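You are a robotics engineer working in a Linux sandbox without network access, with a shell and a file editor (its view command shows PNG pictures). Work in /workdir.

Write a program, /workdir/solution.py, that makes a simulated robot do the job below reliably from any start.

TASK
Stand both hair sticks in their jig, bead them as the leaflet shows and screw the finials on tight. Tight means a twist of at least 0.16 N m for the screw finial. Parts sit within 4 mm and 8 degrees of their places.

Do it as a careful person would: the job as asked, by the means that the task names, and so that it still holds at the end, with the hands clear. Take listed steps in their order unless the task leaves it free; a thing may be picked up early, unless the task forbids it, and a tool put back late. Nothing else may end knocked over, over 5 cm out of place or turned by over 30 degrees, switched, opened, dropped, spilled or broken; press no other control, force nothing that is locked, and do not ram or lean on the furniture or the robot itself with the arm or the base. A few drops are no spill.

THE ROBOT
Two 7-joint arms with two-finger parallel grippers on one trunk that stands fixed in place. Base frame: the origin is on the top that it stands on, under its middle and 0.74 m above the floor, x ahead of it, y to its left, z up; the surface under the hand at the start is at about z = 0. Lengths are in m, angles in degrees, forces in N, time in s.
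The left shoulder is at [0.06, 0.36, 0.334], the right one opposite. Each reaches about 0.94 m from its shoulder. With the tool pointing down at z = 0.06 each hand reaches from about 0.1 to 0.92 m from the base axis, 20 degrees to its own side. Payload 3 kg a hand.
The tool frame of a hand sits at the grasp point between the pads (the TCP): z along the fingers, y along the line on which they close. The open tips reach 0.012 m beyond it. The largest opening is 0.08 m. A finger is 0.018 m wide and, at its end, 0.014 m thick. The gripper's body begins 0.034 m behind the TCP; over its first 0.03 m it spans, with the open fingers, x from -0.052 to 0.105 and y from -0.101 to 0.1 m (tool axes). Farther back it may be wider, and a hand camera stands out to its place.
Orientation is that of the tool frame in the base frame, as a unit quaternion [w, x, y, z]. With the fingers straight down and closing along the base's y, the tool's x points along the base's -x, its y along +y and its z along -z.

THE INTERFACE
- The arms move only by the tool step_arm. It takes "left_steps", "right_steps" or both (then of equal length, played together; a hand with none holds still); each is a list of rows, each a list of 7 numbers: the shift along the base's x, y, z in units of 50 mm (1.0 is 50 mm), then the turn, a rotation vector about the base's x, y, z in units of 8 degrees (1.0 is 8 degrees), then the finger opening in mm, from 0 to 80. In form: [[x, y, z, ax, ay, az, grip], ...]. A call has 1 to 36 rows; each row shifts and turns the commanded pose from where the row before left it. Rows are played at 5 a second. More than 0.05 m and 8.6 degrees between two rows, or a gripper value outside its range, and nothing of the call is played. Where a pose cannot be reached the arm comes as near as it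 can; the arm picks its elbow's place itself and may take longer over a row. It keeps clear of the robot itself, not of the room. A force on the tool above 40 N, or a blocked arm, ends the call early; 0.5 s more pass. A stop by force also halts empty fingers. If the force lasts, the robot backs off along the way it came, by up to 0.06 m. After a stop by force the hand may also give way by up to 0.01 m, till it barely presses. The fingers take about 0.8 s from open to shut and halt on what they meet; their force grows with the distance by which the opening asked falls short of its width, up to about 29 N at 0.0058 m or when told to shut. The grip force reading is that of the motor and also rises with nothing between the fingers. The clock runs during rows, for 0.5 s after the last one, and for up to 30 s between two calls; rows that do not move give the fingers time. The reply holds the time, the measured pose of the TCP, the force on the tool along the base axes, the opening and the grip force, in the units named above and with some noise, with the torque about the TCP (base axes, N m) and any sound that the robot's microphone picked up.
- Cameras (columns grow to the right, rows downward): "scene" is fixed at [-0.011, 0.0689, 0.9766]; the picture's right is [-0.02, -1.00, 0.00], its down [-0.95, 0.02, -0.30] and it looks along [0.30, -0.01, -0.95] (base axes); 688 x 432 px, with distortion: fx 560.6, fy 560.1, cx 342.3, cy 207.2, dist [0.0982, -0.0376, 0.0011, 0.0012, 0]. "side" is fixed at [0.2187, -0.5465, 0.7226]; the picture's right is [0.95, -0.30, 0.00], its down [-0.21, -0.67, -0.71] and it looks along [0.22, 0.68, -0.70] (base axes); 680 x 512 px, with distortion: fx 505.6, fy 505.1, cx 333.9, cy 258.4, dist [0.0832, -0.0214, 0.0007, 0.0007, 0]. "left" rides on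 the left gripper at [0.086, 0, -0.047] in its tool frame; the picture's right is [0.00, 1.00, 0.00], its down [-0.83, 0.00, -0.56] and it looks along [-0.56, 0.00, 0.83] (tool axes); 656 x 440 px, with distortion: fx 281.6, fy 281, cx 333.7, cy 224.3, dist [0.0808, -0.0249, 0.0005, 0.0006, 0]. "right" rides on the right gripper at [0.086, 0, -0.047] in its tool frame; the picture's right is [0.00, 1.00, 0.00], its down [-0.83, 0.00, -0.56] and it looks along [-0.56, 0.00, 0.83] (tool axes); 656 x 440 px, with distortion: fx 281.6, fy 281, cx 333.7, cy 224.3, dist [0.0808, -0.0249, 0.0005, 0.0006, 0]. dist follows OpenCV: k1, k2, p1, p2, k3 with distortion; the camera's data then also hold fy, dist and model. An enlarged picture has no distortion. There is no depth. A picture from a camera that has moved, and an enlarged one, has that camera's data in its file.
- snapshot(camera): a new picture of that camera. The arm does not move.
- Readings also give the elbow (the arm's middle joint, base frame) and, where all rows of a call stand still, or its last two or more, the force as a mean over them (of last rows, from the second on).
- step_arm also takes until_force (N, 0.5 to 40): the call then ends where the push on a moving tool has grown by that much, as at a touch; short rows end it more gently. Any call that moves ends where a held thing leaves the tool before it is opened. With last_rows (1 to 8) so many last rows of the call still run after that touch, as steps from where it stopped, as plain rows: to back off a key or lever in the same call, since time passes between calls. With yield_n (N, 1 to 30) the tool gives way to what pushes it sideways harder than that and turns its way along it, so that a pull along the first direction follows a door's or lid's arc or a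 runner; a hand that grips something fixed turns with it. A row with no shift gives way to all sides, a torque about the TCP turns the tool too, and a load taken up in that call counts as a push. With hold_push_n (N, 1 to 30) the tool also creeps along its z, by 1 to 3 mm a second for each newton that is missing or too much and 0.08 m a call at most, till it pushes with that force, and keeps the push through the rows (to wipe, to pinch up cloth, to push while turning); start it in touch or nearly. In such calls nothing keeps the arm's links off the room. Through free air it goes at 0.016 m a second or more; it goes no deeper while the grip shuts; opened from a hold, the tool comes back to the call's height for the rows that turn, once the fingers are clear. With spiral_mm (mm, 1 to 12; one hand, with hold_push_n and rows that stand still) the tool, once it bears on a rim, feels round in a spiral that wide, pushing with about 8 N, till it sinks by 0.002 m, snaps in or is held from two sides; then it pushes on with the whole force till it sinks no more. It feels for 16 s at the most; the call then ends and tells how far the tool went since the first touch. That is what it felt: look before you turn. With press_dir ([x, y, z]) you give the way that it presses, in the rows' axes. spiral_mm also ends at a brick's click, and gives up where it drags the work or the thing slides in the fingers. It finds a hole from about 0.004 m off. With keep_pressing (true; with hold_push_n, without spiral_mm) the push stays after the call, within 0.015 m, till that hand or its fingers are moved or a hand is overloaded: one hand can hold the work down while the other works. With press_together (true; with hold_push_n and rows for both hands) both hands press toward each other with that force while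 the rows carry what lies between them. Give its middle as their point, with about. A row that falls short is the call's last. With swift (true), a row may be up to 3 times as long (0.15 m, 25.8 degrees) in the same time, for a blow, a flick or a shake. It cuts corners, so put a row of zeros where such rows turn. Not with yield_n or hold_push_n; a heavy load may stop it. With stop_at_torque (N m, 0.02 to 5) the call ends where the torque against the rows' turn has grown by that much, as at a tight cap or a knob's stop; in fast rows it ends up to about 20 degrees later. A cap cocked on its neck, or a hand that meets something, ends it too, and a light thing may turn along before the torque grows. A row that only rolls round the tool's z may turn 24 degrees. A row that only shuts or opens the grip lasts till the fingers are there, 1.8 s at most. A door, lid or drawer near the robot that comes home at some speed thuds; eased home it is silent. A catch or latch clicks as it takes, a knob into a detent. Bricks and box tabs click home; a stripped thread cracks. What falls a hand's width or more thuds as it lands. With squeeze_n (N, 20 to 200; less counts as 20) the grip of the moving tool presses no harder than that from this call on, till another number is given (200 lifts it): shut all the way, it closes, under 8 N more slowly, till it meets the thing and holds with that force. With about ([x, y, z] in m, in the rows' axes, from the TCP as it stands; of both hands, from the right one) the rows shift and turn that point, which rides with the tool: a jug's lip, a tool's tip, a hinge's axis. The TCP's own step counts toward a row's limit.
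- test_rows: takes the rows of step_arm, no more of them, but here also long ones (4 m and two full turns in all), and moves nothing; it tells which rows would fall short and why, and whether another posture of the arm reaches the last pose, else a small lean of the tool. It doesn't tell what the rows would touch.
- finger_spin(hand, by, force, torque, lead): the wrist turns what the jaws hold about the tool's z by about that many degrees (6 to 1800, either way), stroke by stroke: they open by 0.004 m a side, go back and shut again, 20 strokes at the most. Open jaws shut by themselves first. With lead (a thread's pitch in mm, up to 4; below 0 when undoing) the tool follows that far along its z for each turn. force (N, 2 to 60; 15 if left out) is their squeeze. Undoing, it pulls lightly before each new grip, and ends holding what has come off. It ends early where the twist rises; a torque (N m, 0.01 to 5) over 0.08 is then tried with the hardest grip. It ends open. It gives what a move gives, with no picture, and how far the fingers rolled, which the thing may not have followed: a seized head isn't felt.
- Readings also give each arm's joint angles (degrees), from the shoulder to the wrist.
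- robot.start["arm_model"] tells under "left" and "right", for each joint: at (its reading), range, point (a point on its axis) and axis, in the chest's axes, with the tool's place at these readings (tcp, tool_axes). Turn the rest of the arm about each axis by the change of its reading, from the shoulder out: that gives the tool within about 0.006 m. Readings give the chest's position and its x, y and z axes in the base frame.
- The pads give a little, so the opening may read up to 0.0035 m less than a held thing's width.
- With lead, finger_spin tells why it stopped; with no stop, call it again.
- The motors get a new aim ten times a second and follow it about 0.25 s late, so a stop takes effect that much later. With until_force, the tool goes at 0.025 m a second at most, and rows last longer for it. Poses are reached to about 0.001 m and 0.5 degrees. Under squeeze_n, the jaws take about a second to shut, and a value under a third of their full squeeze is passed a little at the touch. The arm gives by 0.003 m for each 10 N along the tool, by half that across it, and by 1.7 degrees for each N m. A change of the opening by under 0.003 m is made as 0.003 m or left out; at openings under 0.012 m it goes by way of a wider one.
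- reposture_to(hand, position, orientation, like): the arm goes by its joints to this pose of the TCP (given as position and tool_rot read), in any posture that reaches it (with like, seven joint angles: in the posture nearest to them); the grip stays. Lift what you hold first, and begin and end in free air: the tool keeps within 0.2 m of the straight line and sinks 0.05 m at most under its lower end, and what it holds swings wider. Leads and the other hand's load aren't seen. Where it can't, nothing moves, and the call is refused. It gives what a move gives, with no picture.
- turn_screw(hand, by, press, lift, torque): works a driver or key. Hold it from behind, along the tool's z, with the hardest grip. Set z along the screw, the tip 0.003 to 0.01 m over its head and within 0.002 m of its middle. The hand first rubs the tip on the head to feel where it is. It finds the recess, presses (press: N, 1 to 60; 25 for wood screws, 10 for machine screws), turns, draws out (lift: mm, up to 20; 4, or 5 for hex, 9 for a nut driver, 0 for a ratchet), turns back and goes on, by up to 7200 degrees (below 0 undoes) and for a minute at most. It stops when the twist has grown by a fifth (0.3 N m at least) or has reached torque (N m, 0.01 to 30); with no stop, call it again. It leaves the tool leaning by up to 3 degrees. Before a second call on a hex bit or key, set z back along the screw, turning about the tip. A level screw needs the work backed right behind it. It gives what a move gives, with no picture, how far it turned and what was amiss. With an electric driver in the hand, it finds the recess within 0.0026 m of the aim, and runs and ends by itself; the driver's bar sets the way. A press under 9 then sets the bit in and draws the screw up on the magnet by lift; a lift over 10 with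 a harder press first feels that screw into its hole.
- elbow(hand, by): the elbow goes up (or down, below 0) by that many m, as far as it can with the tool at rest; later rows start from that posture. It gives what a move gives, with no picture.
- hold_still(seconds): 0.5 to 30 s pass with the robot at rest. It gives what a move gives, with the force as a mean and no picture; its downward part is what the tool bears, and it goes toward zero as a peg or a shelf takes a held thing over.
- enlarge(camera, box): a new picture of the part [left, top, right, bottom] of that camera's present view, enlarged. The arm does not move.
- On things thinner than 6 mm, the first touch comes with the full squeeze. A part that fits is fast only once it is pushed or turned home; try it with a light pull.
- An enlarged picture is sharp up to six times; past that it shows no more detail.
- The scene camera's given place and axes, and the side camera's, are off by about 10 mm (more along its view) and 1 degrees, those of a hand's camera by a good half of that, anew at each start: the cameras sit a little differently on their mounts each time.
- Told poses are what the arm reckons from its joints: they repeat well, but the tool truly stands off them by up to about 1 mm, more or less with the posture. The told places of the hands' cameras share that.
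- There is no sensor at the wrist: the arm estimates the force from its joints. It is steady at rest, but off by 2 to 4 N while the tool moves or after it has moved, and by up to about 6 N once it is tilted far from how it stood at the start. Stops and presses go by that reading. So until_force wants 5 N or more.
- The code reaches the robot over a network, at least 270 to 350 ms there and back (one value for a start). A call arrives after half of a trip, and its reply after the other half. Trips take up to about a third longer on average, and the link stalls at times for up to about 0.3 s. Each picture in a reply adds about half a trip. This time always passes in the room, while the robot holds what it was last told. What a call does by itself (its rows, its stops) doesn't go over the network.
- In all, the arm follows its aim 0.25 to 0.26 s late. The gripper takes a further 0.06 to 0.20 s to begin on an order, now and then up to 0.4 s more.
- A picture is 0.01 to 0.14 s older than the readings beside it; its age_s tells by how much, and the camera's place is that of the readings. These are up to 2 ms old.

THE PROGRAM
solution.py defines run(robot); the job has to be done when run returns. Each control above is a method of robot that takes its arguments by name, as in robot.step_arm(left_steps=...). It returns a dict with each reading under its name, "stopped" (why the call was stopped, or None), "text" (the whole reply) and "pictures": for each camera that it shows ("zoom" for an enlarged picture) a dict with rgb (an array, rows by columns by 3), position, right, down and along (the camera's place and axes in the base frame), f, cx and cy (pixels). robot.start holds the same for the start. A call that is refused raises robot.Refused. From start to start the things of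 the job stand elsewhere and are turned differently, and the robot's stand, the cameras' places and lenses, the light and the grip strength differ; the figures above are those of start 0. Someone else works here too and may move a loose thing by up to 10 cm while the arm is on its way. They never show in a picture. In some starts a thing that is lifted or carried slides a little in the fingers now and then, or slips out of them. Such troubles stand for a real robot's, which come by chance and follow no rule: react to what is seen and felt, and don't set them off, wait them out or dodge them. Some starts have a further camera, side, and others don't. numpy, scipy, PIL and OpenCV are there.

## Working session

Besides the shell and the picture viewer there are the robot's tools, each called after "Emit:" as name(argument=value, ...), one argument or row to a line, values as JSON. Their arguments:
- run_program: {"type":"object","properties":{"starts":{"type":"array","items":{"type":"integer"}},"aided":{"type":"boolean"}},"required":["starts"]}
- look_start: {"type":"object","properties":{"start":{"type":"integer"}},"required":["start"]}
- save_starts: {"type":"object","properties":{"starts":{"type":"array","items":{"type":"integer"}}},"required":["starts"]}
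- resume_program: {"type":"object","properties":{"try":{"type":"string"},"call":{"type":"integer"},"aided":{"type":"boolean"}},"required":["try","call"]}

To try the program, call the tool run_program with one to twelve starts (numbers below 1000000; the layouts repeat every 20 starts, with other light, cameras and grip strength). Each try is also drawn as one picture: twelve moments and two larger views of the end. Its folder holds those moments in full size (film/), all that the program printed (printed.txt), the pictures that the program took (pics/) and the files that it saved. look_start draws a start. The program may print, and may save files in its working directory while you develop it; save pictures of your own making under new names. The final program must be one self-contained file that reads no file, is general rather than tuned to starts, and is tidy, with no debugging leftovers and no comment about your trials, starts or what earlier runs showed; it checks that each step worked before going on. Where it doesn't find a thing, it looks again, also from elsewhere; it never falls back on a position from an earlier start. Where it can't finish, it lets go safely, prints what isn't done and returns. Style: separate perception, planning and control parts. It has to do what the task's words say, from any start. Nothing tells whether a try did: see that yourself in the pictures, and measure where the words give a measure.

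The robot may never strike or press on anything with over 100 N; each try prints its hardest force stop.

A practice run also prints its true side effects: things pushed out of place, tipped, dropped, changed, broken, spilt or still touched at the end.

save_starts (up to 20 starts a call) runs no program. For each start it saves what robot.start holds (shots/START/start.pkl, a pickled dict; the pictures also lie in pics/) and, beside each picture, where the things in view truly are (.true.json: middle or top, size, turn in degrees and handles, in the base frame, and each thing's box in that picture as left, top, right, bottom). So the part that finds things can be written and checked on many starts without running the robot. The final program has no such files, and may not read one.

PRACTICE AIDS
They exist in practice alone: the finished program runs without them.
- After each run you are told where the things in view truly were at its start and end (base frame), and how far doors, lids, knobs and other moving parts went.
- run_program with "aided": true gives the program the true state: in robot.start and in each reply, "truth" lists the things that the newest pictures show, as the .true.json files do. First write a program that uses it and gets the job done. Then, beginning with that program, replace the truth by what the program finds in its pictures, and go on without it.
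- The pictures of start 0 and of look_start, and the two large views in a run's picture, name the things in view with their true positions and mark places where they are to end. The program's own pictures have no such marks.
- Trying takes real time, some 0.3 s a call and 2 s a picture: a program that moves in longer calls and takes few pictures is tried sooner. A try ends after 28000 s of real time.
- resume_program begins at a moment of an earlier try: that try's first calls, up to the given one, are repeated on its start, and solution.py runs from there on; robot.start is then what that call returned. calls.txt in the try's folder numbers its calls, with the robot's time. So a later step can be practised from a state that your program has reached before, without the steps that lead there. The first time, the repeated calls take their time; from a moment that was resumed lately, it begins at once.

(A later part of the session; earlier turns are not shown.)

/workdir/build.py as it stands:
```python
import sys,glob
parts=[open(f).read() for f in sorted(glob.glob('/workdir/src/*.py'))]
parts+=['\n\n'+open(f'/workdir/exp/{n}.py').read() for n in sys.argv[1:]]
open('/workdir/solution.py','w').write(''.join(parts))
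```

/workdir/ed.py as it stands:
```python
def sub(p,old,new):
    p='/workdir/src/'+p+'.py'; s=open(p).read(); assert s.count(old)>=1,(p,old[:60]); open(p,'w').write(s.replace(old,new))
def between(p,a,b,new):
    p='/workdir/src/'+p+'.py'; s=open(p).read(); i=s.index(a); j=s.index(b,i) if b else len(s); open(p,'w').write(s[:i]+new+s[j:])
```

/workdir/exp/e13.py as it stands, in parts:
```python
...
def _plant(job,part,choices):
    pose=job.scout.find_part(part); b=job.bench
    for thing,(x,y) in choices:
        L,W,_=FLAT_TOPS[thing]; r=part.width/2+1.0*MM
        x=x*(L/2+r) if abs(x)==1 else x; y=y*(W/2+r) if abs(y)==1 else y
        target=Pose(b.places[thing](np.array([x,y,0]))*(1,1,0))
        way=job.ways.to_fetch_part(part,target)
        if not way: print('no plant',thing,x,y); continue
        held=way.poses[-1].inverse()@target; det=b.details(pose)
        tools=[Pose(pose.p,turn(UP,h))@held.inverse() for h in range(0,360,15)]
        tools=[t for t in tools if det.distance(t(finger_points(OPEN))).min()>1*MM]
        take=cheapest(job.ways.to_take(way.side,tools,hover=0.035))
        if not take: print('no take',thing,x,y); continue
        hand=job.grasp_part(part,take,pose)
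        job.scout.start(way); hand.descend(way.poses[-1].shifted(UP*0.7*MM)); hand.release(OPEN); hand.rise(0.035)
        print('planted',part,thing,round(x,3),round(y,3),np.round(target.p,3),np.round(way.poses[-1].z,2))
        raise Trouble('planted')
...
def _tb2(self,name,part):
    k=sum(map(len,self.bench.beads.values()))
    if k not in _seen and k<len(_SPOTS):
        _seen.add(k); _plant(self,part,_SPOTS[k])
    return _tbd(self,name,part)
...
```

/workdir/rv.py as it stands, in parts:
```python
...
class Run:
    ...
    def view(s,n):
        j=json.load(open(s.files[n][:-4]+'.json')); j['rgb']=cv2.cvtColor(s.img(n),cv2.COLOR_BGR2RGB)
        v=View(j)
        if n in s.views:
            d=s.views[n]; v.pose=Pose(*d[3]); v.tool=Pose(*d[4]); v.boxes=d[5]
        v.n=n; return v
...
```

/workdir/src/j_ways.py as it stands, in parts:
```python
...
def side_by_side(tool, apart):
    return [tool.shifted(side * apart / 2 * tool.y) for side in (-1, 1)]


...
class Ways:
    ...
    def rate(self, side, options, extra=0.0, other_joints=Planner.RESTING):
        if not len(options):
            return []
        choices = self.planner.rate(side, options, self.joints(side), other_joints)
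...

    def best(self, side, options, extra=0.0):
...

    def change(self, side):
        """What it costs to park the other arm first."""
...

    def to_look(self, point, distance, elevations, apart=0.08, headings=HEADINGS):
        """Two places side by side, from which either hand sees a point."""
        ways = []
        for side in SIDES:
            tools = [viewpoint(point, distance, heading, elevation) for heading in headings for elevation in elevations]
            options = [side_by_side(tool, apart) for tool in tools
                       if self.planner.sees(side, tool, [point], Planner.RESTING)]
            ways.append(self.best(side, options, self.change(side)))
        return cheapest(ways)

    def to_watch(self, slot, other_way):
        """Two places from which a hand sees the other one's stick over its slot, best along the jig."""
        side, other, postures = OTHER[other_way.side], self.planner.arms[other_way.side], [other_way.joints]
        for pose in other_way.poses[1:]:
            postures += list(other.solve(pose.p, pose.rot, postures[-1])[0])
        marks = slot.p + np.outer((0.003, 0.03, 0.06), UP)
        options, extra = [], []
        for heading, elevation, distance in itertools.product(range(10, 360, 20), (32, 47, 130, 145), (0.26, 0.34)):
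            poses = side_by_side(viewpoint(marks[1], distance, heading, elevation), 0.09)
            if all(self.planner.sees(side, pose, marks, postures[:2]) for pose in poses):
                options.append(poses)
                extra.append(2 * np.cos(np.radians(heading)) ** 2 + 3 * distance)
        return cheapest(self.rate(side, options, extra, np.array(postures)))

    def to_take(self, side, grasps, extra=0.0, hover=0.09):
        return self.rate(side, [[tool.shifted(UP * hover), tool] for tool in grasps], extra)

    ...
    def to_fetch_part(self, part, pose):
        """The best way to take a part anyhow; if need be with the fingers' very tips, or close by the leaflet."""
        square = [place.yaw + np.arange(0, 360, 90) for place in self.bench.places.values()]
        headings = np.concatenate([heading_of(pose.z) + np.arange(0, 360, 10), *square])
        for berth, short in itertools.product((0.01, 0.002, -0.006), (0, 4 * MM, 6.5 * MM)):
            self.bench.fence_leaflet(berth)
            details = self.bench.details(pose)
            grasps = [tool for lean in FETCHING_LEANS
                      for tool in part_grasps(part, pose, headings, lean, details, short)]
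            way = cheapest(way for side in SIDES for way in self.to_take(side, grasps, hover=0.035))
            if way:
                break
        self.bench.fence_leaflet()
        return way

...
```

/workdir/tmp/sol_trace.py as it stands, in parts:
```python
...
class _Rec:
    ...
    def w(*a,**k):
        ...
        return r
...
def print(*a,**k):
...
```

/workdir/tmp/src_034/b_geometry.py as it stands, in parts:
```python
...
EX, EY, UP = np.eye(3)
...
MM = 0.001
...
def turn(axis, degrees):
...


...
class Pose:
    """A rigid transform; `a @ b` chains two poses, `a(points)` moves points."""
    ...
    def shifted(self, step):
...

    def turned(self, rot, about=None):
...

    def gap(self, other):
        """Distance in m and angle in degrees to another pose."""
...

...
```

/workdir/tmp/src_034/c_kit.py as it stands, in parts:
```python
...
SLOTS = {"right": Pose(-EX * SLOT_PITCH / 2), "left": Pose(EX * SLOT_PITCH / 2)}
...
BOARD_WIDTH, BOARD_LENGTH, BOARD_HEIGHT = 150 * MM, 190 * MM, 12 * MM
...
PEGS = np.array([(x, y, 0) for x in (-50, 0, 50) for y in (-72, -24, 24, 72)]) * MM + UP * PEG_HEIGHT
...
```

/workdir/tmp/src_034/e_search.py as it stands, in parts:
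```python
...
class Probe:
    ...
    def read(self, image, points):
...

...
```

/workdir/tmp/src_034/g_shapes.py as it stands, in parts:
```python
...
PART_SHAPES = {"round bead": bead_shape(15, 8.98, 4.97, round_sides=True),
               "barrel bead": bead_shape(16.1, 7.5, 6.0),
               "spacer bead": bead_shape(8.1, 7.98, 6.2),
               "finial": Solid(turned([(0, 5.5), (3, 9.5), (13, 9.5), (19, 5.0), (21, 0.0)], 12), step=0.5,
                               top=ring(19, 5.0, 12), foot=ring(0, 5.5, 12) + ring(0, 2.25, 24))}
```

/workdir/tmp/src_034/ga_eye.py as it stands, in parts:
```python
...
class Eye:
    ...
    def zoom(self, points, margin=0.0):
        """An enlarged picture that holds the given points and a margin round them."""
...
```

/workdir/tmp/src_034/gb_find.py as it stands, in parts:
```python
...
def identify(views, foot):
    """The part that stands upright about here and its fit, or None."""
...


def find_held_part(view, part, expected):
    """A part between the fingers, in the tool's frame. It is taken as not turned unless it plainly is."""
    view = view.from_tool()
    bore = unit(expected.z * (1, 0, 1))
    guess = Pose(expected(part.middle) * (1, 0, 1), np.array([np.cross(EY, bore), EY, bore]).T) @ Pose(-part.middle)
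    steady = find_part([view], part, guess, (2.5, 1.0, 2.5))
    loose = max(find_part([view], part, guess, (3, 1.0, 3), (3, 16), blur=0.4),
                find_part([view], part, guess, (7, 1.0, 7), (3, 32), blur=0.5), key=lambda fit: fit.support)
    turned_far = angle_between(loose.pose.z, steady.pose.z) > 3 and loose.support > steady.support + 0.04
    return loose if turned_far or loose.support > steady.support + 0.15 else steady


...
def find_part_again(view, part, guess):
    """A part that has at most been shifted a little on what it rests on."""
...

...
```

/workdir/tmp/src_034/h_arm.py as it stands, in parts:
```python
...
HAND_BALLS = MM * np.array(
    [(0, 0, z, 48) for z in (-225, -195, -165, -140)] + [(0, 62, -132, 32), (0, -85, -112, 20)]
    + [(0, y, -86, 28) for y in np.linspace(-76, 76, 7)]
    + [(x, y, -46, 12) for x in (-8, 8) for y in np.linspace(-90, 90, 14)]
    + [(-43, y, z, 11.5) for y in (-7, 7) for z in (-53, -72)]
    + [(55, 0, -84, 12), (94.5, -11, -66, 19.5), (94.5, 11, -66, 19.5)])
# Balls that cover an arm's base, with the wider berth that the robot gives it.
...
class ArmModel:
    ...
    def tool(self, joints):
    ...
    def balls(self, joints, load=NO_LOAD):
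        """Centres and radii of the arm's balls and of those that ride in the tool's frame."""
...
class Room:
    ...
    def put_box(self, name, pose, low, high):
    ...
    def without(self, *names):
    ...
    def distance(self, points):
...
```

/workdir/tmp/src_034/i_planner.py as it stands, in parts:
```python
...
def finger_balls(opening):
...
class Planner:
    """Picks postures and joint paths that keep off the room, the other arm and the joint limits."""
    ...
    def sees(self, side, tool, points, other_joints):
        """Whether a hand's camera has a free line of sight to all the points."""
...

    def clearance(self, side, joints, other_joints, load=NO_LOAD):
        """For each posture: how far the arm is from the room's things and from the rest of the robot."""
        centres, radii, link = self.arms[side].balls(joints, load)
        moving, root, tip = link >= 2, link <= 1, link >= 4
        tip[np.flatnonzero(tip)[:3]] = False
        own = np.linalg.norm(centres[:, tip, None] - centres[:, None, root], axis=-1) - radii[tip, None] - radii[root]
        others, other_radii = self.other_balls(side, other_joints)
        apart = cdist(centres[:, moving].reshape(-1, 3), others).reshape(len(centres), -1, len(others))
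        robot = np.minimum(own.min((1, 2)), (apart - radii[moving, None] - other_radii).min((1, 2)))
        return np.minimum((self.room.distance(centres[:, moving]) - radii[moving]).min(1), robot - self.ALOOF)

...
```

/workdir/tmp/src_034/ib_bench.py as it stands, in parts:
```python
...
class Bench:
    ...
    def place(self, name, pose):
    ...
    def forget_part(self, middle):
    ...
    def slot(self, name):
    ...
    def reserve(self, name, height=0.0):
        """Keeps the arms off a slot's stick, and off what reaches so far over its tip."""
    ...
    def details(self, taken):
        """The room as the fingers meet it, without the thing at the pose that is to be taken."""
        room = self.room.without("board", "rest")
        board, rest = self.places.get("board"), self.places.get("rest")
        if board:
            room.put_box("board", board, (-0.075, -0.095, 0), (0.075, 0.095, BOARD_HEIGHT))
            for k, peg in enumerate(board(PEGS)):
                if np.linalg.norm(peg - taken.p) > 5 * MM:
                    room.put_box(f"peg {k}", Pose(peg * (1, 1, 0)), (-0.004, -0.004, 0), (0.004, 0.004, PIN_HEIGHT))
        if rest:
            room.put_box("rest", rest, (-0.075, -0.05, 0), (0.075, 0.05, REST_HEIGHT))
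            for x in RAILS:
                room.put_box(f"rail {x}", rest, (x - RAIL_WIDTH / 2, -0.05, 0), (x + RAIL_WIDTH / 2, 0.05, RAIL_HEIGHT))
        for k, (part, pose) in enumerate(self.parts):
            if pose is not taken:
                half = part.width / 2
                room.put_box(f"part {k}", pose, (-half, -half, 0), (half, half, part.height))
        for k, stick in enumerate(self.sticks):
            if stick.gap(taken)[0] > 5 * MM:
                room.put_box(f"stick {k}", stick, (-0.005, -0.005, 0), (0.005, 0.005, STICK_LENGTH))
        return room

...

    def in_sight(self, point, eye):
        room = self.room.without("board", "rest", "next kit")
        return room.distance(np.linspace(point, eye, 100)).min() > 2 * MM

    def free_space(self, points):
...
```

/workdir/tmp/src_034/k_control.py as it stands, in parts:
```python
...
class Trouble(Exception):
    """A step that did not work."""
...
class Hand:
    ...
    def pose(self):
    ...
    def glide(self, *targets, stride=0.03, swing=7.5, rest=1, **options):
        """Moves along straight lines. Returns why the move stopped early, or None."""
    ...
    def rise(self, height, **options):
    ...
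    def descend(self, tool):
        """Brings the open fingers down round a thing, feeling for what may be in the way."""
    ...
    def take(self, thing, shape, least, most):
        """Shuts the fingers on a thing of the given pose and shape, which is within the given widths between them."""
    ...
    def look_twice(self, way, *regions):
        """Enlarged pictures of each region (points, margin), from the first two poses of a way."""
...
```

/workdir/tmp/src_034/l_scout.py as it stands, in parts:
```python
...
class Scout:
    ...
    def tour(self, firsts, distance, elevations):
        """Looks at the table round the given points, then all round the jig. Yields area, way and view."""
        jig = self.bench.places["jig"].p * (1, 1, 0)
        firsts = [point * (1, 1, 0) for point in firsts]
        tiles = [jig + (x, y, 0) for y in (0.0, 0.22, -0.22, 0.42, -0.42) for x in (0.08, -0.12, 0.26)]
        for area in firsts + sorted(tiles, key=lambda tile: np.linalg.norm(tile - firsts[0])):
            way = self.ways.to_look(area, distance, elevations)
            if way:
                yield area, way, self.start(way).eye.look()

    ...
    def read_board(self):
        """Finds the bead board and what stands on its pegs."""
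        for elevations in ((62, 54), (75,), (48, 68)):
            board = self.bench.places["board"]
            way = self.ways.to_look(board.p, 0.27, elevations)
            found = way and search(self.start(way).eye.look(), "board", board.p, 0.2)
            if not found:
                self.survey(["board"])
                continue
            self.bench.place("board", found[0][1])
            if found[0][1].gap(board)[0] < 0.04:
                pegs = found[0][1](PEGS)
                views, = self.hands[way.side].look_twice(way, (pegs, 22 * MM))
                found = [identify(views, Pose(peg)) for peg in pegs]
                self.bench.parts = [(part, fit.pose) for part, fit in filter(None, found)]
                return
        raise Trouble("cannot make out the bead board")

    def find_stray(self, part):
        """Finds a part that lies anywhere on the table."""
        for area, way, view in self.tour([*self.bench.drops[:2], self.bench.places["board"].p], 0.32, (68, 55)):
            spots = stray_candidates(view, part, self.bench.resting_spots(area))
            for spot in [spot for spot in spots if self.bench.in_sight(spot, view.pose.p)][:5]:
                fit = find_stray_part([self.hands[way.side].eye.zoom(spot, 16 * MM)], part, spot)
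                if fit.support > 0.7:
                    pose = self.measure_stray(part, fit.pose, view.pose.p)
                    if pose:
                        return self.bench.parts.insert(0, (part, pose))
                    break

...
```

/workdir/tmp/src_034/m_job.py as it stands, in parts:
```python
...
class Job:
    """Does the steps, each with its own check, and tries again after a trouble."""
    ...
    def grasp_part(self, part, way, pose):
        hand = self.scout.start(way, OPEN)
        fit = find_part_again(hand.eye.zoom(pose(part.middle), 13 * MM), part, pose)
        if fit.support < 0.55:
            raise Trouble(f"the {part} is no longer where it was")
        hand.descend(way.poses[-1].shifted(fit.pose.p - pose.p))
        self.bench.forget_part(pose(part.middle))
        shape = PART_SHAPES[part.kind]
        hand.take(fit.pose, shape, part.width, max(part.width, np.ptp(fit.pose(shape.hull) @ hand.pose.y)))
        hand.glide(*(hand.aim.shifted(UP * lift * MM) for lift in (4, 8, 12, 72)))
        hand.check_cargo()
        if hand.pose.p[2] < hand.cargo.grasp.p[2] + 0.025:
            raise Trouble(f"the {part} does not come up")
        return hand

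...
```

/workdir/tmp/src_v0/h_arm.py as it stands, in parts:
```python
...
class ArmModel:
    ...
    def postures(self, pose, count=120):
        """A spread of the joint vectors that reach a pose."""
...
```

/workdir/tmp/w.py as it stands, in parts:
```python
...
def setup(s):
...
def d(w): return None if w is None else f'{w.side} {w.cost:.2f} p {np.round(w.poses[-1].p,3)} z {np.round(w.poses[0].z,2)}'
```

```bash
cd /workdir && grep -n "^797\|^798\|^796" runs/035_start13/calls.txt | cut -c1-400; python3 - <<'E'
exec(open('tmp/w.py').read())
pl,b,ways,rd=setup(13)
for n in SLOTS: b.reserve(n)
print(b.places['jig'].p)
a=np.array([80,14,2,130,138,-3,93.]); g=np.array([80,23,-7,142,143,-15,110.]); st=np.array([79,24,-4,139,144,-13,98.])
arm=pl.arms['left']
for q in (*np.linspace(a,g,13),st):
    cen,rad,link=arm.balls(q,finger_balls(30)); cen=cen[0]; mv=link>=2
    ds={n:(((cen[mv]@N.T-o).max(-1))-rad[mv]) for n,(N,o) in pl.room.solids.items()}
    n=min(ds,key=lambda n:ds[n].min()); t=arm.tool(q)
    print(np.round(q),np.round(t.p,3),np.round(t.x,2),n,round(ds[n].min()*1000),ds[n].argmin())
E
```

```text
796:796 1695.6 s reposture_to
797:797 1697.5 s reposture_to
798:798 1699.1 s reposture_to
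[0.29   0.0708 0.066 ]
[ 80.  14.   2. 130. 138.  -3.  93.] [ 0.195 -0.134  0.151] [ 0.84 -0.39  0.37] mast 12 12
[ 80.  15.   1. 131. 138.  -4.  94.] [ 0.201 -0.118  0.139] [ 0.87 -0.37  0.34] mast 16 12
[ 80.  16.   0. 132. 139.  -5.  96.] [ 0.207 -0.101  0.127] [ 0.89 -0.34  0.32] mast 20 12
[ 80.  16.  -0. 133. 139.  -6.  97.] [ 0.213 -0.084  0.115] [ 0.9  -0.31  0.29] right stick 22 40
[ 80.  17.  -1. 134. 140.  -7.  99.] [ 0.218 -0.067  0.105] [ 0.92 -0.28  0.28] right stick 22 40
[ 80.  18.  -2. 135. 140.  -8. 100.] [ 0.223 -0.049  0.095] [ 0.93 -0.25  0.26] jig 19 61
[ 80.  18.  -2. 136. 140.  -9. 102.] [ 0.227 -0.031  0.086] [ 0.95 -0.21  0.24] jig 15 61
[ 80.  19.  -3. 137. 141. -10. 103.] [ 0.231 -0.012  0.078] [ 0.96 -0.18  0.23] right stick 8 59
[ 80.  20.  -4. 138. 141. -11. 104.] [0.234 0.007 0.07 ] [ 0.96 -0.14  0.22] right stick -1 59
[ 80.  21.  -5. 139. 142. -12. 106.] [0.237 0.025 0.064] [ 0.97 -0.1   0.21] right stick -2 58
[ 80.  22.  -6. 140. 142. -13. 107.] [0.239 0.044 0.058] [ 0.98 -0.07  0.21] right stick 0 58
[ 80.  22.  -6. 141. 143. -14. 109.] [0.242 0.063 0.053] [ 0.98 -0.03  0.21] right stick 4 60
[ 80.  23.  -7. 142. 143. -15. 110.] [0.243 0.082 0.048] [0.98 0.01 0.21] right stick 4 10
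[ 79.  24.  -4. 139. 144. -13.  98.] [0.231 0.047 0.043] [ 0.96 -0.21  0.19] right stick -9 60
```

```bash
cd /workdir && python3 - <<'E'
exec(open('ed.py').read())
# hand model
sub('h_arm','''    + [(55, 0, -84, 12), (94.5, -11, -66, 19.5), (94.5, 11, -66, 19.5)])''','''    + [(38, 0, -85, 11), (55, 0, -84, 12), (71, 0, -77, 11), (94.5, -11, -66, 19.5), (94.5, 11, -66, 19.5)])''')
# sweep
sub('i_planner','''    def clearance(self, side''','''    def sweeps_free(self, poses):
        """Whether a hand, however far open, keeps off the room on the straight way between two poses."""
        balls = np.r_[HAND_BALLS, finger_balls(0), finger_balls(80)]
        centres = np.linspace(*(pose(balls[:, :3]) for pose in poses), 9)
        return (self.room.distance(centres) - balls[:, 3]).min() > 6 * MM

    def clearance(self, side''')
sub('j_ways','''            options = [side_by_side(tool, apart) for tool in tools
                       if self.planner.sees(side, tool, [point], Planner.RESTING)]
            ways.append(self.best(side, options, self.change(side)))''','''            options = [side_by_side(tool, apart) for tool in tools
                       if self.planner.sees(side, tool, [point], Planner.RESTING)]
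            ways.append(self.best(side, list(filter(self.planner.sweeps_free, options)), self.change(side)))''')
sub('j_ways','''            if all(self.planner.sees(side, pose, marks, postures[:2]) for pose in poses):''',
'''            seen = all(self.planner.sees(side, pose, marks, postures[:2]) for pose in poses)
            if seen and self.planner.sweeps_free(poses):''')
# fetch
sub('j_ways','(0, 4 * MM, 6.5 * MM)','(0, 4 * MM, 6.5 * MM, 8 * MM)')
sub('j_ways','''for way in self.to_take(side, grasps, hover=0.035))
            if way:''','''for way in self.to_take(side, grasps, hover=0.11))
            if way:''')
sub('j_ways','''        return self.rate(side, [[tool.shifted(UP * hover), tool] for tool in grasps], extra)''',
'''        heights = np.linspace(hover, 0, int(hover / 0.05) + 2)
        return self.rate(side, [[tool.shifted(UP * height) for height in heights] for tool in grasps], extra)''')
E
grep -n "poses\[1\]" src/*.py
```

```text
src/j_ways.py:241:            pose = way.poses[1] @ cargo.held
src/m_job.py:88:        tool = way.poses[1].shifted(UP * (1.5 * MM - way.poses[1](points)[:, 2].min()))
src/m_job.py:129:        middle = (way.poses[1] @ hand.cargo.held)(STICK_MIDDLE)
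```

```bash
cd /workdir && sed -i 's/way\.poses\[1\]/way.poses[-1]/g' src/j_ways.py src/m_job.py && python3 - <<'E'
exec(open('ed.py').read())
sub('ib_bench','room.put_box("board", board, (-0.075, -0.095, 0), (0.075, 0.095, BOARD_HEIGHT))','room.put_box("board", board, (-0.0765, -0.0965, 0), (0.0765, 0.0965, BOARD_HEIGHT))')
sub('ib_bench','''    def in_sight(self, point, eye):
        room = self.room.without("board", "rest", "next kit")
        return room.distance(np.linspace(point, eye, 100)).min() > 2 * MM
''','''    def in_sight(self, point, eye, radius=2 * MM):
        room = self.room.without("table", "board", "rest", "next kit")
        return room.distance(np.linspace(point, eye, 100)).min() > radius
''')
sub('gb_find','''def find_held_part(view''','''def board_under(board, feet):
    """The board's pose that best brings its pegs under the feet of the parts on them."""
    pegs = board(PEGS)[cdist(feet, board(PEGS)).argmin(1)]
    spokes, shifts = pegs - pegs.mean(0), (feet - pegs) * (1, 1, 0)
    spin = np.degrees(np.cross(spokes, shifts)[:, 2].sum() / ((spokes ** 2).sum() + 0.04 ** 2))
    return board.turned(turn(UP, spin), pegs.mean(0)).shifted(shifts.mean(0))


def find_held_part(view''')
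sub('l_scout','''            self.bench.place("board", found[0][1])
            if found[0][1].gap(board)[0] < 0.04:
                pegs = found[0][1](PEGS)
                views, = self.hands[way.side].look_twice(way, (pegs, 22 * MM))
                found = [identify(views, Pose(peg)) for peg in pegs]
                self.bench.parts = [(part, fit.pose) for part, fit in filter(None, found)]
                return
''','''            seen = found[0][1]
            self.bench.place("board", seen)
            if seen.gap(board)[0] < 0.04:
                views, = self.hands[way.side].look_twice(way, (seen(PEGS), 22 * MM))
                found = [identify(views, Pose(peg)) for peg in seen(PEGS)]
                self.bench.parts = [(part, fit.pose) for part, fit in filter(None, found)]
                if self.bench.parts:
                    self.bench.place("board", board_under(seen, np.array([pose.p for _, pose in self.bench.parts])))
                return
''')
sub('l_scout','''            way = self.ways.to_look(area, distance, elevations)
            if way:
                yield area''','''            way = self.ways.to_look(area, distance, elevations) or self.ways.to_look(area, distance, (80, 95, 110))
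            if way:
                yield area''')
sub('l_scout','self.tour([*self.bench.drops[:2], self.bench.places["board"].p]','self.tour([*self.bench.drops[:4], self.bench.places["board"].p]')
sub('m_job','''        fit = find_part_again(hand.eye.zoom(pose(part.middle), 13 * MM), part, pose)
        if fit.support < 0.55:
            raise Trouble(f"the {part} is no longer where it was")
        hand.descend(way.poses[-1].shifted(fit.pose.p - pose.p))
        self.bench.forget_part(pose(part.middle))
        shape = PART_SHAPES[part.kind]
        hand.take(fit.pose, shape, part.width, max(part.width, np.ptp(fit.pose(shape.hull) @ hand.pose.y)))
        hand.glide(*(hand.aim.shifted(UP * lift * MM) for lift in (4, 8, 12, 72)))
''','''        view = hand.eye.zoom(pose(part.middle), 13 * MM)
        fit = find_part_again(view, part, pose)
        if fit.support < 0.55 and self.bench.in_sight(pose(part.middle), view.pose.p, 5 * MM):
            raise Trouble(f"the {part} is no longer where it was")
        seen, shape = fit.pose if fit.support >= 0.55 else pose, PART_SHAPES[part.kind]
        hand.descend(way.poses[-1].shifted(seen.p - pose.p))
        self.bench.forget_part(pose(part.middle))
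        hand.take(seen, shape, part.width, max(part.width, np.ptp(seen(shape.hull) @ hand.pose.y)))
        hover = max(way.poses[0].p[2] - hand.aim.p[2], 0.072)
        hand.glide(*(hand.aim.shifted(UP * lift) for lift in (4 * MM, 8 * MM, 12 * MM, hover)))
''')
E
grep -n "def turned" -A6 src/b_geometry.py; grep -n "def hides" -B2 -A12 src/d_view.py; cat src/ga_eye.py | sed -n 1,64p
```

```text
71:    def turned(self, rot, about=None):
72-        about = self.p if about is None else about
73-        return Pose(about + rot @ (self.p - about), rot @ self.rot)
74-
75-    def gap(self, other):
76-        """Distance in m and angle in degrees to another pose."""
77-        return (float(np.linalg.norm(other.p - self.p)),
69-        return self.blurred[blur]
70-
71:    def hides(self, points):
72-        """Which points lie behind the hand."""
73-        eye, local = self.tool.inverse()(self.pose.p), self.tool.inverse()(points)
74-        cuts = (self.boxes - eye) / (local - eye + 1e-12)[:, None, None]
75-        enter, leave = cuts.min(2).max(-1), cuts.max(2).min(-1)
76-        return ((enter < leave) & (enter < 1) & (leave > 0)).any(-1)
77-
78-    def project(self, points):
79-        local = self.pose.inverse()(points)
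80-        depth = np.maximum(local[..., 2], 1e-4)
81-        x, y = local[..., 0] / depth, local[..., 1] / depth
82-        k1, k2, p1, p2, k3 = self.dist
83-        r2 = np.minimum(x * x + y * y, 2.5)


# ======================================================================================
# Perception: a hand's camera
# ======================================================================================

TOLD_MOUNT = Pose((0.0858, 0, -0.0474), turn(EY, -34.22) @ turn(UP, 90))


class Eye:
    """Takes a hand camera's pictures and places them by where the camera truly sits on the hand."""

    def __init__(self, robot, hand):
        self.robot, self.hand = robot, hand
        self.lens = View(robot.start["pictures"][hand.side])
        self.offset = self.lens.pose.p - (hand.pose @ TOLD_MOUNT).p
        self.mount = TOLD_MOUNT
        self.calibrated = False

    def placed(self, picture):
        view = View(picture)
        view.tool = view.pose.shifted(-self.offset) @ TOLD_MOUNT.inverse()
        view.pose = view.tool @ self.mount
        view.boxes = hand_boxes(self.hand.opening)
        return view

    def look(self):
        return self.placed(self.robot.snapshot(camera=self.hand.side)["pictures"][self.hand.side])

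    def zoom(self, points, margin=0.0):
        """An enlarged picture that holds the given points and a margin round them."""
        self.lens.pose = self.hand.pose @ self.mount
        corners = np.array(list(itertools.product((-margin, margin), repeat=3)))
        pixels = self.lens.project((np.atleast_2d(points)[:, None] + corners).reshape(-1, 3))
        size = np.array([self.lens.width, self.lens.height], float)
        pixels = np.clip(pixels, 0, size)
        half = size * np.clip((np.ptp(pixels, axis=0) / size).max(), 1 / 6, 1) / 2
        middle = np.clip((pixels.min(0) + pixels.max(0)) / 2, half, size - half)
        box = [int(round(v)) for v in (*(middle - half), *(middle + half))]
        return self.placed(self.robot.enlarge(camera=self.hand.side, box=box)["pictures"]["zoom"])

    def sight_pads(self, view, fingers):
        view = view.from_tool()
        view.boxes = view.boxes[:0]
        return view, pads(min(self.hand.opening, 80.0), fingers)

    def find_pads(self):
        """Roughly places the camera on the hand, by both pads in one picture."""
        self.mount = TOLD_MOUNT
        sightings = [self.sight_pads(self.zoom(self.hand.pose(pads(self.hand.opening).points), 14 * MM), (-1, 1))]
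        rough = scan(sightings, Pose(), grid((0, 16, 1.3), (1, 16, 1.3), (2, 16, 1.3)), blur=0.7)
        fit = fit_outline(sightings, rough, (3, 3, 3, 0.3, 0.3, 0.3), reaches=(5, 3, 2))
        self.mount = fit.pose.inverse() @ self.mount

    def study_pads(self):
        """A close picture of each pad."""
        return [self.sight_pads(self.zoom(self.hand.pose(pads(self.hand.opening, [finger]).points), 4 * MM), [finger])
                for finger in (-1, 1)]

    def settle_mount(self, sightings):
        """Finely places the camera on the hand, by close pictures of the pads at several openings."""
        fit = fit_outline(sightings, Pose(), (3, 3, 3, 1.5, 1.5, 1.5), reaches=(14, 9, 5, 3, 2))
        self.mount = fit.pose.inverse() @ self.mount
        self.calibrated = fit.support > 0.8
```

```bash
cd /workdir && python3 - <<'E'
s=open('exp/e13.py').read()
a=s.index('_SPOTS='); b=s.index('\n',a)
s=s[:a]+"_SPOTS={2:[('board',(1,0.02)),('board',(0.02,1))],3:[('jig',(0.01,-1))],5:[('board',(-1,0.02)),('board',(0,1))],6:[('board',(0.02,-1)),('board',(-1,0.0))],7:[('jig',(0.0,1))],8:[('jig',(0.0,1)),('jig',(0.03,-1)),('board',(1,-0.02))]}"+s[b:]
s=s.replace("k<len(_SPOTS)","k in _SPOTS").replace("hand.rise(0.035)","hand.rise(0.11)").replace("part.width/2+1.0*MM","part.width/2+1.5*MM").replace("print('no plant',thing,x,y)","print('no plant',thing)")
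s+="""
Job.TRIES=5
_stp=Job.steps
Job.steps=lambda self: list(_stp(self))[:-4]
"""
open('exp/e13.py','w').write(s)
E
python3 build.py trace e13; python3 - <<'E'
exec(open('tmp/w.py').read())
pl,b,ways,rd=setup(6)
for n in SLOTS: b.reserve(n); b.tips[n]=Pose(b.slot(n).p+UP*0.129)
for n in SLOTS: print(d(ways.to_look(b.slot(n).p+UP*0.09,0.22,(35,50),apart=0.09)))
print(d(ways.to_look(b.places['jig'].p,0.22,(70,56),apart=0.1)))
B=b.places['board']; T=B.turned(turn(UP,1.5)).shifted(np.array([0.002,-0.003,0]))
for k in (12,2,1):
    r=board_under(B,T(PEGS)[::-1][:k] if k!=2 else T(PEGS)[[0,11]]); print(r.gap(T))
E
```

```text
left 0.30 p [0.37  0.43  0.268] z [-0.31 -0.18 -0.93]
left 0.25 p [0.356 0.557 0.268] z [-0.18 -0.31 -0.93]
None
(0.0, 0.04290150263966243)
(2.797157557069881e-17, 0.14159790046240867)
(0.002294826741964565, 1.5000000000000004)
```

Emit:
run_program(
  starts=[0,5,13,7,2,26],
)

```text
start 0: the program ran to its end; ended at 1238 s after 652 calls; force stops 0; side effects: none; picture: runs/036_start0/film.png
truly, at the start (base frame, m): hair stick middle [0.238, 0.312, 0.025], turned 15.0 degrees; spacer bead middle [0.303, -0.137, 0.024], turned -66.0 degrees; round bead middle [0.236, -0.222, 0.028], turned -66.0 degrees; barrel bead middle [0.239, -0.111, 0.028], turned -66.0 degrees; round bead middle [0.347, -0.117, 0.028], turned -66.0 degrees; spacer bead middle [0.279, -0.202, 0.024], turned -66.0 degrees; hair stick middle [0.287, 0.324, 0.025], turned 15.0 degrees; round bead middle [0.195, -0.131, 0.028], turned -66.0 degrees; barrel bead middle [0.323, -0.183, 0.028], turned -66.0 degrees; barrel bead middle [0.259, -0.157, 0.028], turned -66.0 degrees; round bead middle [0.326, -0.072, 0.028], turned -66.0 degrees; screw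 finial middle [0.215, -0.176, 0.03], turned 114.0 degrees; screw finial middle [0.367, -0.163, 0.03], turned 114.0 degrees; leaflet middle [0.59, 0.056, 0.133], turned -81.0 degrees; stick rest middle [0.258, 0.334, 0.011], turned -75.0 degrees; bead board middle [0.281, -0.147, 0.013], turned -66.0 degrees
truly, at the end (base frame, m): hair stick middle [0.286, 0.121, 0.102], turned -90.0 degrees; spacer bead middle [0.285, 0.12, 0.129], turned -7.0 degrees; round bead middle [0.286, 0.121, 0.14], turned -37.0 degrees; barrel bead middle [0.285, 0.04, 0.164], turned -35.0 degrees; round bead middle [0.285, 0.121, 0.171], turned -18.0 degrees; spacer bead middle [0.285, 0.121, 0.183], turned 22.0 degrees; hair stick middle [0.286, 0.04, 0.102], turned -90.0 degrees; round bead middle [0.286, 0.04, 0.133], turned -37.0 degrees; barrel bead middle [0.285, 0.04, 0.148], turned 10.0 degrees; barrel bead middle [0.286, 0.121, 0.156], turned -97.0 degrees; round bead middle [0.286, 0.04, 0.18], turned -70.0 degrees; screw finial middle [0.215, -0.176, 0.03], turned 114.0 degrees; screw finial middle [0.367, -0.163, 0.03], turned 114.0 degrees
[174 302s] planted yellow barrel bead board 0.084 0.02 [ 0.333 -0.215  0.   ] [-0.14  0.31 -0.94]
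[174 302s] Trouble at 'thread a yellow barrel bead on the right stick': planted
[245 427s] no plant jig
[306 570s] planted white barrel bead board -0.084 0.02 [ 0.264 -0.062  0.   ] [ 0.  0. -1.]
[306 570s] Trouble at 'thread a white barrel bead on the left stick': planted
[392 737s] planted purple round bead board 0.02 -0.105 [ 0.369 -0.085  0.   ] [-0.61 -0.27 -0.74]
[392 737s] Trouble at 'thread a purple round bead on the right stick': planted
[471 891s] planted red round bead jig 0.0 0.038 [0.247 0.08  0.   ] [ 0.21 -0.   -0.98]
[471 891s] Trouble at 'thread a red round bead on the left stick': planted
[567 1083s] planted gold spacer bead jig 0.0 0.037 [0.248 0.08  0.   ] [ 0.21 -0.   -0.98]
[567 1083s] Trouble at 'thread a gold spacer bead on the left stick': planted
[650 1238s] Both hair sticks are done.
real 2208s cpu 226s

start 5: the program ran to its end; ended at 1512 s after 715 calls; force stops 0; side effects: none; picture: runs/036_start5/film.png
truly, at the start (base frame, m): hair stick middle [0.103, 0.145, 0.025], turned 3.0 degrees; spacer bead middle [0.296, -0.168, 0.024], turned -80.0 degrees; round bead middle [0.21, -0.235, 0.028], turned -80.0 degrees; barrel bead middle [0.239, -0.128, 0.028], turned -80.0 degrees; round bead middle [0.343, -0.159, 0.028], turned -80.0 degrees; spacer bead middle [0.257, -0.226, 0.024], turned -80.0 degrees; hair stick middle [0.153, 0.148, 0.025], turned 3.0 degrees; round bead middle [0.192, -0.136, 0.028], turned -80.0 degrees; barrel bead middle [0.305, -0.217, 0.028], turned -80.0 degrees; barrel bead middle [0.248, -0.177, 0.028], turned -80.0 degrees; round bead middle [0.334, -0.11, 0.028], turned -80.0 degrees; screw finial middle [0.201, -0.185, 0.03], turned 100.0 degrees; screw finial middle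 [0.352, -0.208, 0.03], turned 100.0 degrees; leaflet middle [0.471, 0.162, 0.133], turned -83.0 degrees; snap pearl middle [0.347, -0.45, 0.027], turned 90.0 degrees; snap pearl middle [0.347, -0.5, 0.027], turned 90.0 degrees
truly, at the end (base frame, m): hair stick middle [0.235, 0.07, 0.102], turned -90.0 degrees; spacer bead middle [0.235, 0.07, 0.129], turned -79.0 degrees; round bead middle [0.236, 0.07, 0.14], turned -148.0 degrees; barrel bead middle [0.235, 0.07, 0.156], turned 96.0 degrees; round bead middle [0.235, 0.07, 0.171], turned -78.0 degrees; spacer bead middle [0.235, 0.069, 0.183], turned -50.0 degrees; hair stick middle [0.236, -0.01, 0.102], turned -91.0 degrees; round bead middle [0.236, -0.01, 0.133], turned -45.0 degrees; barrel bead middle [0.235, -0.01, 0.148], turned -131.0 degrees; barrel bead middle [0.236, -0.01, 0.164], turned -50.0 degrees; round bead middle [0.236, -0.01, 0.18], turned -125.0 degrees; screw finial middle [0.201, -0.183, 0.03], turned 100.0 degrees; screw finial middle [0.351, -0.207, 0.03], turned 100.0 degrees
[220 435s] planted yellow barrel bead board 0.084 0.02 [ 0.306 -0.251  0.   ] [-0.06  0.34 -0.94]
[220 435s] Trouble at 'thread a yellow barrel bead on the right stick': planted
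[309 628s] planted teal round bead jig 0.01 -0.038 [0.274 0.04  0.   ] [-0.21 -0.   -0.98]
[309 628s] Trouble at 'thread a teal round bead on the left stick': planted
[463 960s] planted white barrel bead board -0.084 0.02 [ 0.267 -0.258  0.   ] [-0.06  0.34 -0.94]
[463 960s] Trouble at 'thread a white barrel bead on the left stick': planted
[548 1131s] planted purple round bead board 0.02 -0.105 [ 0.372 -0.132  0.   ] [ 0.2   0.04 -0.98]
[548 1131s] Trouble at 'thread a purple round bead on the right stick': planted
[593 1218s] no plant jig
[616 1289s] no plant jig
[616 1289s] no plant jig
[630 1350s] planted gold spacer bead board 0.084 -0.02 [ 0.267 -0.257  0.   ] [-0.04  0.2  -0.98]
[630 1350s] Trouble at 'thread a gold spacer bead on the left stick': planted
[715 1512s] Both hair sticks are done.
real 2676s cpu 337s

start 13: the program ran to its end; ended at 1151 s after 568 calls; force stops 0; side effects: none; picture: runs/036_start13/film.png
truly, at the start (base frame, m): hair stick middle [0.22, 0.291, 0.025], turned -2.0 degrees; spacer bead middle [0.215, -0.116, 0.024], turned -69.0 degrees; round bead middle [0.143, -0.196, 0.028], turned -69.0 degrees; barrel bead middle [0.152, -0.086, 0.028], turned -69.0 degrees; round bead middle [0.259, -0.099, 0.028], turned -69.0 degrees; spacer bead middle [0.187, -0.179, 0.024], turned -69.0 degrees; hair stick middle [0.27, 0.289, 0.025], turned -2.0 degrees; round bead middle [0.107, -0.103, 0.028], turned -69.0 degrees; barrel bead middle [0.232, -0.162, 0.028], turned -69.0 degrees; barrel bead middle [0.17, -0.133, 0.028], turned -69.0 degrees; round bead middle [0.242, -0.052, 0.028], turned -69.0 degrees; screw finial middle [0.125, -0.15, 0.03], turned 111.0 degrees; screw finial middle [0.277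, -0.145, 0.03], turned 111.0 degrees; leaflet middle [0.563, 0.18, 0.133], turned -81.0 degrees; stick rest middle [0.246, 0.307, 0.011], turned -92.0 degrees
truly, at the end (base frame, m): hair stick middle [0.286, 0.04, 0.102], turned -90.0 degrees; spacer bead middle [0.285, 0.119, 0.183], turned 22.0 degrees; round bead middle [0.285, 0.119, 0.14], turned -161.0 degrees; barrel bead middle [0.286, 0.12, 0.156], turned 141.0 degrees; round bead middle [0.286, 0.04, 0.133], turned -134.0 degrees; spacer bead middle [0.285, 0.12, 0.129], turned -38.0 degrees; hair stick middle [0.285, 0.12, 0.102], turned -90.0 degrees; round bead middle [0.285, 0.12, 0.171], turned 170.0 degrees; barrel bead middle [0.285, 0.041, 0.148], turned -67.0 degrees; barrel bead middle [0.286, 0.04, 0.164], turned -8.0 degrees; round bead middle [0.285, 0.041, 0.18], turned -37.0 degrees; screw finial middle [0.125, -0.15, 0.03], turned 111.0 degrees; screw finial middle [0.277, -0.145, 0.03], turned 111.0 degrees
[166 286s] no plant board
[166 286s] no plant board
[186 347s] no plant jig
[239 474s] planted white barrel bead board -0.084 0.02 [ 0.203 -0.209  0.   ] [ 0.  0. -1.]
[239 474s] Trouble at 'thread a white barrel bead on the left stick': planted
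[311 602s] no plant board
[328 670s] planted purple round bead board -0.085 0.0 [ 0.222 -0.204  0.   ] [ 0.07 -0.2  -0.98]
[328 670s] Trouble at 'thread a purple round bead on the right stick': planted
[393 803s] planted red round bead jig 0.0 0.038 [0.246 0.08  0.   ] [ 0.21 -0.   -0.98]
[393 803s] Trouble at 'thread a red round bead on the left stick': planted
[485 993s] planted gold spacer bead jig 0.0 0.037 [0.247 0.08  0.   ] [ 0.21 -0.   -0.98]
[485 993s] Trouble at 'thread a gold spacer bead on the left stick': planted
[568 1151s] Both hair sticks are done.
real 2130s cpu 299s

start 7: the program ran to its end; ended at 1599 s after 869 calls; force stops 0; side effects: none; picture: runs/036_start7/film.png
truly, at the start (base frame, m): hair stick middle [0.264, 0.199, 0.025], turned 31.0 degrees; spacer bead middle [0.36, -0.209, 0.024], turned -58.0 degrees; round bead middle [0.305, -0.302, 0.028], turned -58.0 degrees; barrel bead middle [0.293, -0.192, 0.028], turned -58.0 degrees; round bead middle [0.401, -0.184, 0.028], turned -58.0 degrees; spacer bead middle [0.346, -0.277, 0.024], turned -58.0 degrees; hair stick middle [0.306, 0.225, 0.025], turned 31.0 degrees; round bead middle [0.252, -0.217, 0.028], turned -58.0 degrees; barrel bead middle [0.387, -0.252, 0.028], turned -58.0 degrees; barrel bead middle [0.319, -0.234, 0.028], turned -58.0 degrees; round bead middle [0.375, -0.141, 0.028], turned -58.0 degrees; screw finial middle [0.279, -0.26, 0.03], turned 122.0 degrees; screw finial middle [0.427, -0.226, 0.03], turned 122.0 degrees; leaflet middle [0.627, 0.039, 0.133], turned -89.0 degrees; bead board middle [0.34, -0.222, 0.013], turned -58.0 degrees; snap pearl middle [0.397, -0.5, 0.027], turned 90.0 degrees
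truly, at the end (base frame, m): hair stick middle [0.285, 0.02, 0.102], turned -92.0 degrees; spacer bead middle [0.286, 0.02, 0.129], turned -61.0 degrees; round bead middle [0.285, 0.019, 0.14], turned -27.0 degrees; barrel bead middle [0.286, 0.019, 0.156], turned -175.0 degrees; round bead middle [0.248, -0.021, 0.008], turned 108.0 degrees; spacer bead middle [0.346, -0.277, 0.024], turned -58.0 degrees; hair stick middle [0.286, -0.06, 0.102], turned -90.0 degrees; round bead middle [0.285, -0.06, 0.133], turned -57.0 degrees; barrel bead middle [0.286, -0.06, 0.148], turned 54.0 degrees; barrel bead middle [0.286, -0.06, 0.164], turned -28.0 degrees; round bead middle [0.286, -0.06, 0.18], turned 2.0 degrees; screw finial middle [0.279, -0.26, 0.03], turned 122.0 degrees; screw finial middle [0.427, -0.226, 0.03], turned 122.0 degrees
[172 311s] planted yellow barrel bead board 0.084 0.02 [ 0.401 -0.283  0.   ] [-0.35  0.57 -0.74]
[172 311s] Trouble at 'thread a yellow barrel bead on the right stick': planted
[243 444s] no plant jig
[298 576s] planted white barrel bead board -0.084 0.02 [ 0.366 -0.304  0.   ] [-0.18  0.29 -0.94]
[298 576s] Trouble at 'thread a white barrel bead on the left stick': planted
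[387 753s] planted purple round bead board 0.02 -0.105 [ 0.261 -0.295  0.   ] [-0.18 -0.11 -0.98]
[387 753s] Trouble at 'thread a purple round bead on the right stick': planted
[450 882s] planted red round bead jig 0.0 0.038 [ 0.247 -0.02   0.   ] [ 0.21 -0.   -0.98]
[450 882s] Trouble at 'thread a red round bead on the left stick': planted
[556 1065s] Trouble at 'thread a red round bead on the left stick': cannot find a red round bead
[658 1239s] Trouble at 'thread a red round bead on the left stick': cannot find a red round bead
[761 1417s] Trouble at 'thread a red round bead on the left stick': cannot find a red round bead
[865 1594s] Trouble at 'thread a red round bead on the left stick': cannot find a red round bead
[867 1599s] Not done: thread a red round bead on the left stick; thread a gold spacer bead on the left stick
real 2694s cpu 262s

start 2: the program ran to its end; ended at 1014 s after 542 calls; force stops 0; side effects: none; picture: runs/036_start2/film.png
truly, at the start (base frame, m): hair stick middle [0.333, 0.215, 0.025], turned 23.0 degrees; spacer bead middle [0.389, -0.231, 0.024], turned -95.0 degrees; round bead middle [0.289, -0.273, 0.028], turned -95.0 degrees; barrel bead middle [0.345, -0.177, 0.028], turned -95.0 degrees; round bead middle [0.437, -0.235, 0.028], turned -95.0 degrees; spacer bead middle [0.337, -0.277, 0.024], turned -95.0 degrees; hair stick middle [0.379, 0.234, 0.025], turned 23.0 degrees; round bead middle [0.297, -0.173, 0.028], turned -95.0 degrees; barrel bead middle [0.385, -0.281, 0.028], turned -95.0 degrees; barrel bead middle [0.341, -0.227, 0.028], turned -95.0 degrees; round bead middle [0.441, -0.185, 0.028], turned -95.0 degrees; screw finial middle [0.293, -0.223, 0.03], turned 85.0 degrees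; screw finial middle [0.432, -0.285, 0.03], turned 85.0 degrees; bead board middle [0.365, -0.229, 0.013], turned -95.0 degrees; leaflet middle [0.617, -0.049, 0.133], turned -89.0 degrees; snap pearl middle [0.397, -0.5, 0.027], turned 90.0 degrees
truly, at the end (base frame, m): hair stick middle [0.285, 0.02, 0.102], turned -82.0 degrees; spacer bead middle [0.286, 0.02, 0.183], turned -130.0 degrees; round bead middle [0.285, 0.02, 0.14], turned -90.0 degrees; barrel bead middle [0.285, 0.02, 0.156], turned -98.0 degrees; round bead middle [0.282, -0.06, 0.133], turned -89.0 degrees; spacer bead middle [0.285, 0.02, 0.129], turned -64.0 degrees; hair stick middle [0.284, -0.06, 0.102], turned -90.0 degrees; round bead middle [0.285, 0.02, 0.171], turned -101.0 degrees; barrel bead middle [0.282, -0.06, 0.148], turned -7.0 degrees; barrel bead middle [0.282, -0.06, 0.164], turned -98.0 degrees; round bead middle [0.281, -0.06, 0.179], turned 37.0 degrees; screw finial middle [0.297, -0.225, 0.03], turned 85.0 degrees; screw finial middle [0.436, -0.288, 0.03], turned 85.0 degrees
[172 313s] planted yellow barrel bead board 0.084 0.02 [ 0.352 -0.143 -0.   ] [ 0.  0. -1.]
[172 313s] Trouble at 'thread a yellow barrel bead on the right stick': planted
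[244 443s] no plant jig
[297 568s] planted white barrel bead board -0.084 0.02 [ 0.338 -0.311  0.   ] [ 0.02  0.21 -0.98]
[297 568s] Trouble at 'thread a white barrel bead on the left stick': planted
[381 723s] planted purple round bead board 0.02 -0.105 [ 0.471 -0.218  0.   ] [ 0.21 -0.02 -0.98]
[381 723s] Trouble at 'thread a purple round bead on the right stick': planted
[454 859s] Trouble at 'thread a red round bead on the left stick': the left hand is empty
[504 951s] Trouble at 'thread a gold spacer bead on the left stick': the left hand is empty
[542 1014s] Both hair sticks are done.
real 1873s cpu 191s

start 26: the program ran to its end; ended at 1400 s after 606 calls; force stops 2, the hardest at 40 N; side effects: none; picture: runs/036_start26/film.png
truly, at the start (base frame, m): hair stick middle [0.186, 0.739, 0.025], turned 15.0 degrees; spacer bead middle [0.314, 0.246, 0.024], turned -75.0 degrees; round bead middle [0.234, 0.173, 0.028], turned -75.0 degrees; barrel bead middle [0.254, 0.282, 0.028], turned -75.0 degrees; round bead middle [0.36, 0.259, 0.028], turned -75.0 degrees; spacer bead middle [0.28, 0.186, 0.024], turned -75.0 degrees; hair stick middle [0.234, 0.751, 0.025], turned 15.0 degrees; round bead middle [0.208, 0.27, 0.028], turned -75.0 degrees; barrel bead middle [0.327, 0.198, 0.028], turned -75.0 degrees; barrel bead middle [0.267, 0.234, 0.028], turned -75.0 degrees; round bead middle [0.347, 0.307, 0.028], turned -75.0 degrees; screw finial middle [0.221, 0.222, 0.03], turned 105.0 degrees; screw finial middle [0.373, 0.211, 0.03], turned 105.0 degrees; leaflet middle [0.572, 0.434, 0.133], turned -103.0 degrees; snap pearl middle [0.397, 0.0, 0.027], turned 90.0 degrees; snap pearl middle [0.397, -0.05, 0.027],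 turned 90.0 degrees
truly, at the end (base frame, m): hair stick middle [0.285, 0.52, 0.102], turned -88.0 degrees; spacer bead middle [0.284, 0.52, 0.183], turned -95.0 degrees; round bead middle [0.285, 0.52, 0.14], turned -19.0 degrees; barrel bead middle [0.285, 0.52, 0.156], turned -145.0 degrees; round bead middle [0.285, 0.44, 0.133], turned -141.0 degrees; spacer bead middle [0.286, 0.52, 0.129], turned -16.0 degrees; hair stick middle [0.285, 0.44, 0.102], turned -90.0 degrees; round bead middle [0.285, 0.52, 0.171], turned -142.0 degrees; barrel bead middle [0.285, 0.44, 0.148], turned 121.0 degrees; barrel bead middle [0.284, 0.44, 0.164], turned 135.0 degrees; round bead middle [0.284, 0.44, 0.18], turned -154.0 degrees; screw finial middle [0.221, 0.223, 0.03], turned 105.0 degrees; screw finial middle [0.373, 0.211, 0.03], turned 105.0 degrees
[179 305s] no plant board
[179 305s] no plant board
[200 373s] no plant jig
[259 526s] planted white barrel bead board -0.084 0.02 [0.293 0.155 0.   ] [ 0.  0. -1.]
[259 526s] Trouble at 'thread a white barrel bead on the left stick': planted
[352 747s] planted purple round bead board 0.02 -0.105 [0.193 0.196 0.   ] [-0.2  -0.05 -0.98]
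[352 747s] Trouble at 'thread a purple round bead on the right stick': planted
[422 913s] no plant jig
[469 1062s] no plant jig
[469 1062s] no plant jig
[486 1130s] planted gold spacer bead board 0.084 -0.02 [0.292 0.155 0.   ] [ 0.  0. -1.]
[486 1130s] Trouble at 'thread a gold spacer bead on the left stick': planted
[544 1278s] Trouble at 'thread a gold spacer bead on the left stick': the gold spacer bead is no longer where it was
[606 1400s] Both hair sticks are done.
real 2742s cpu 556s
```

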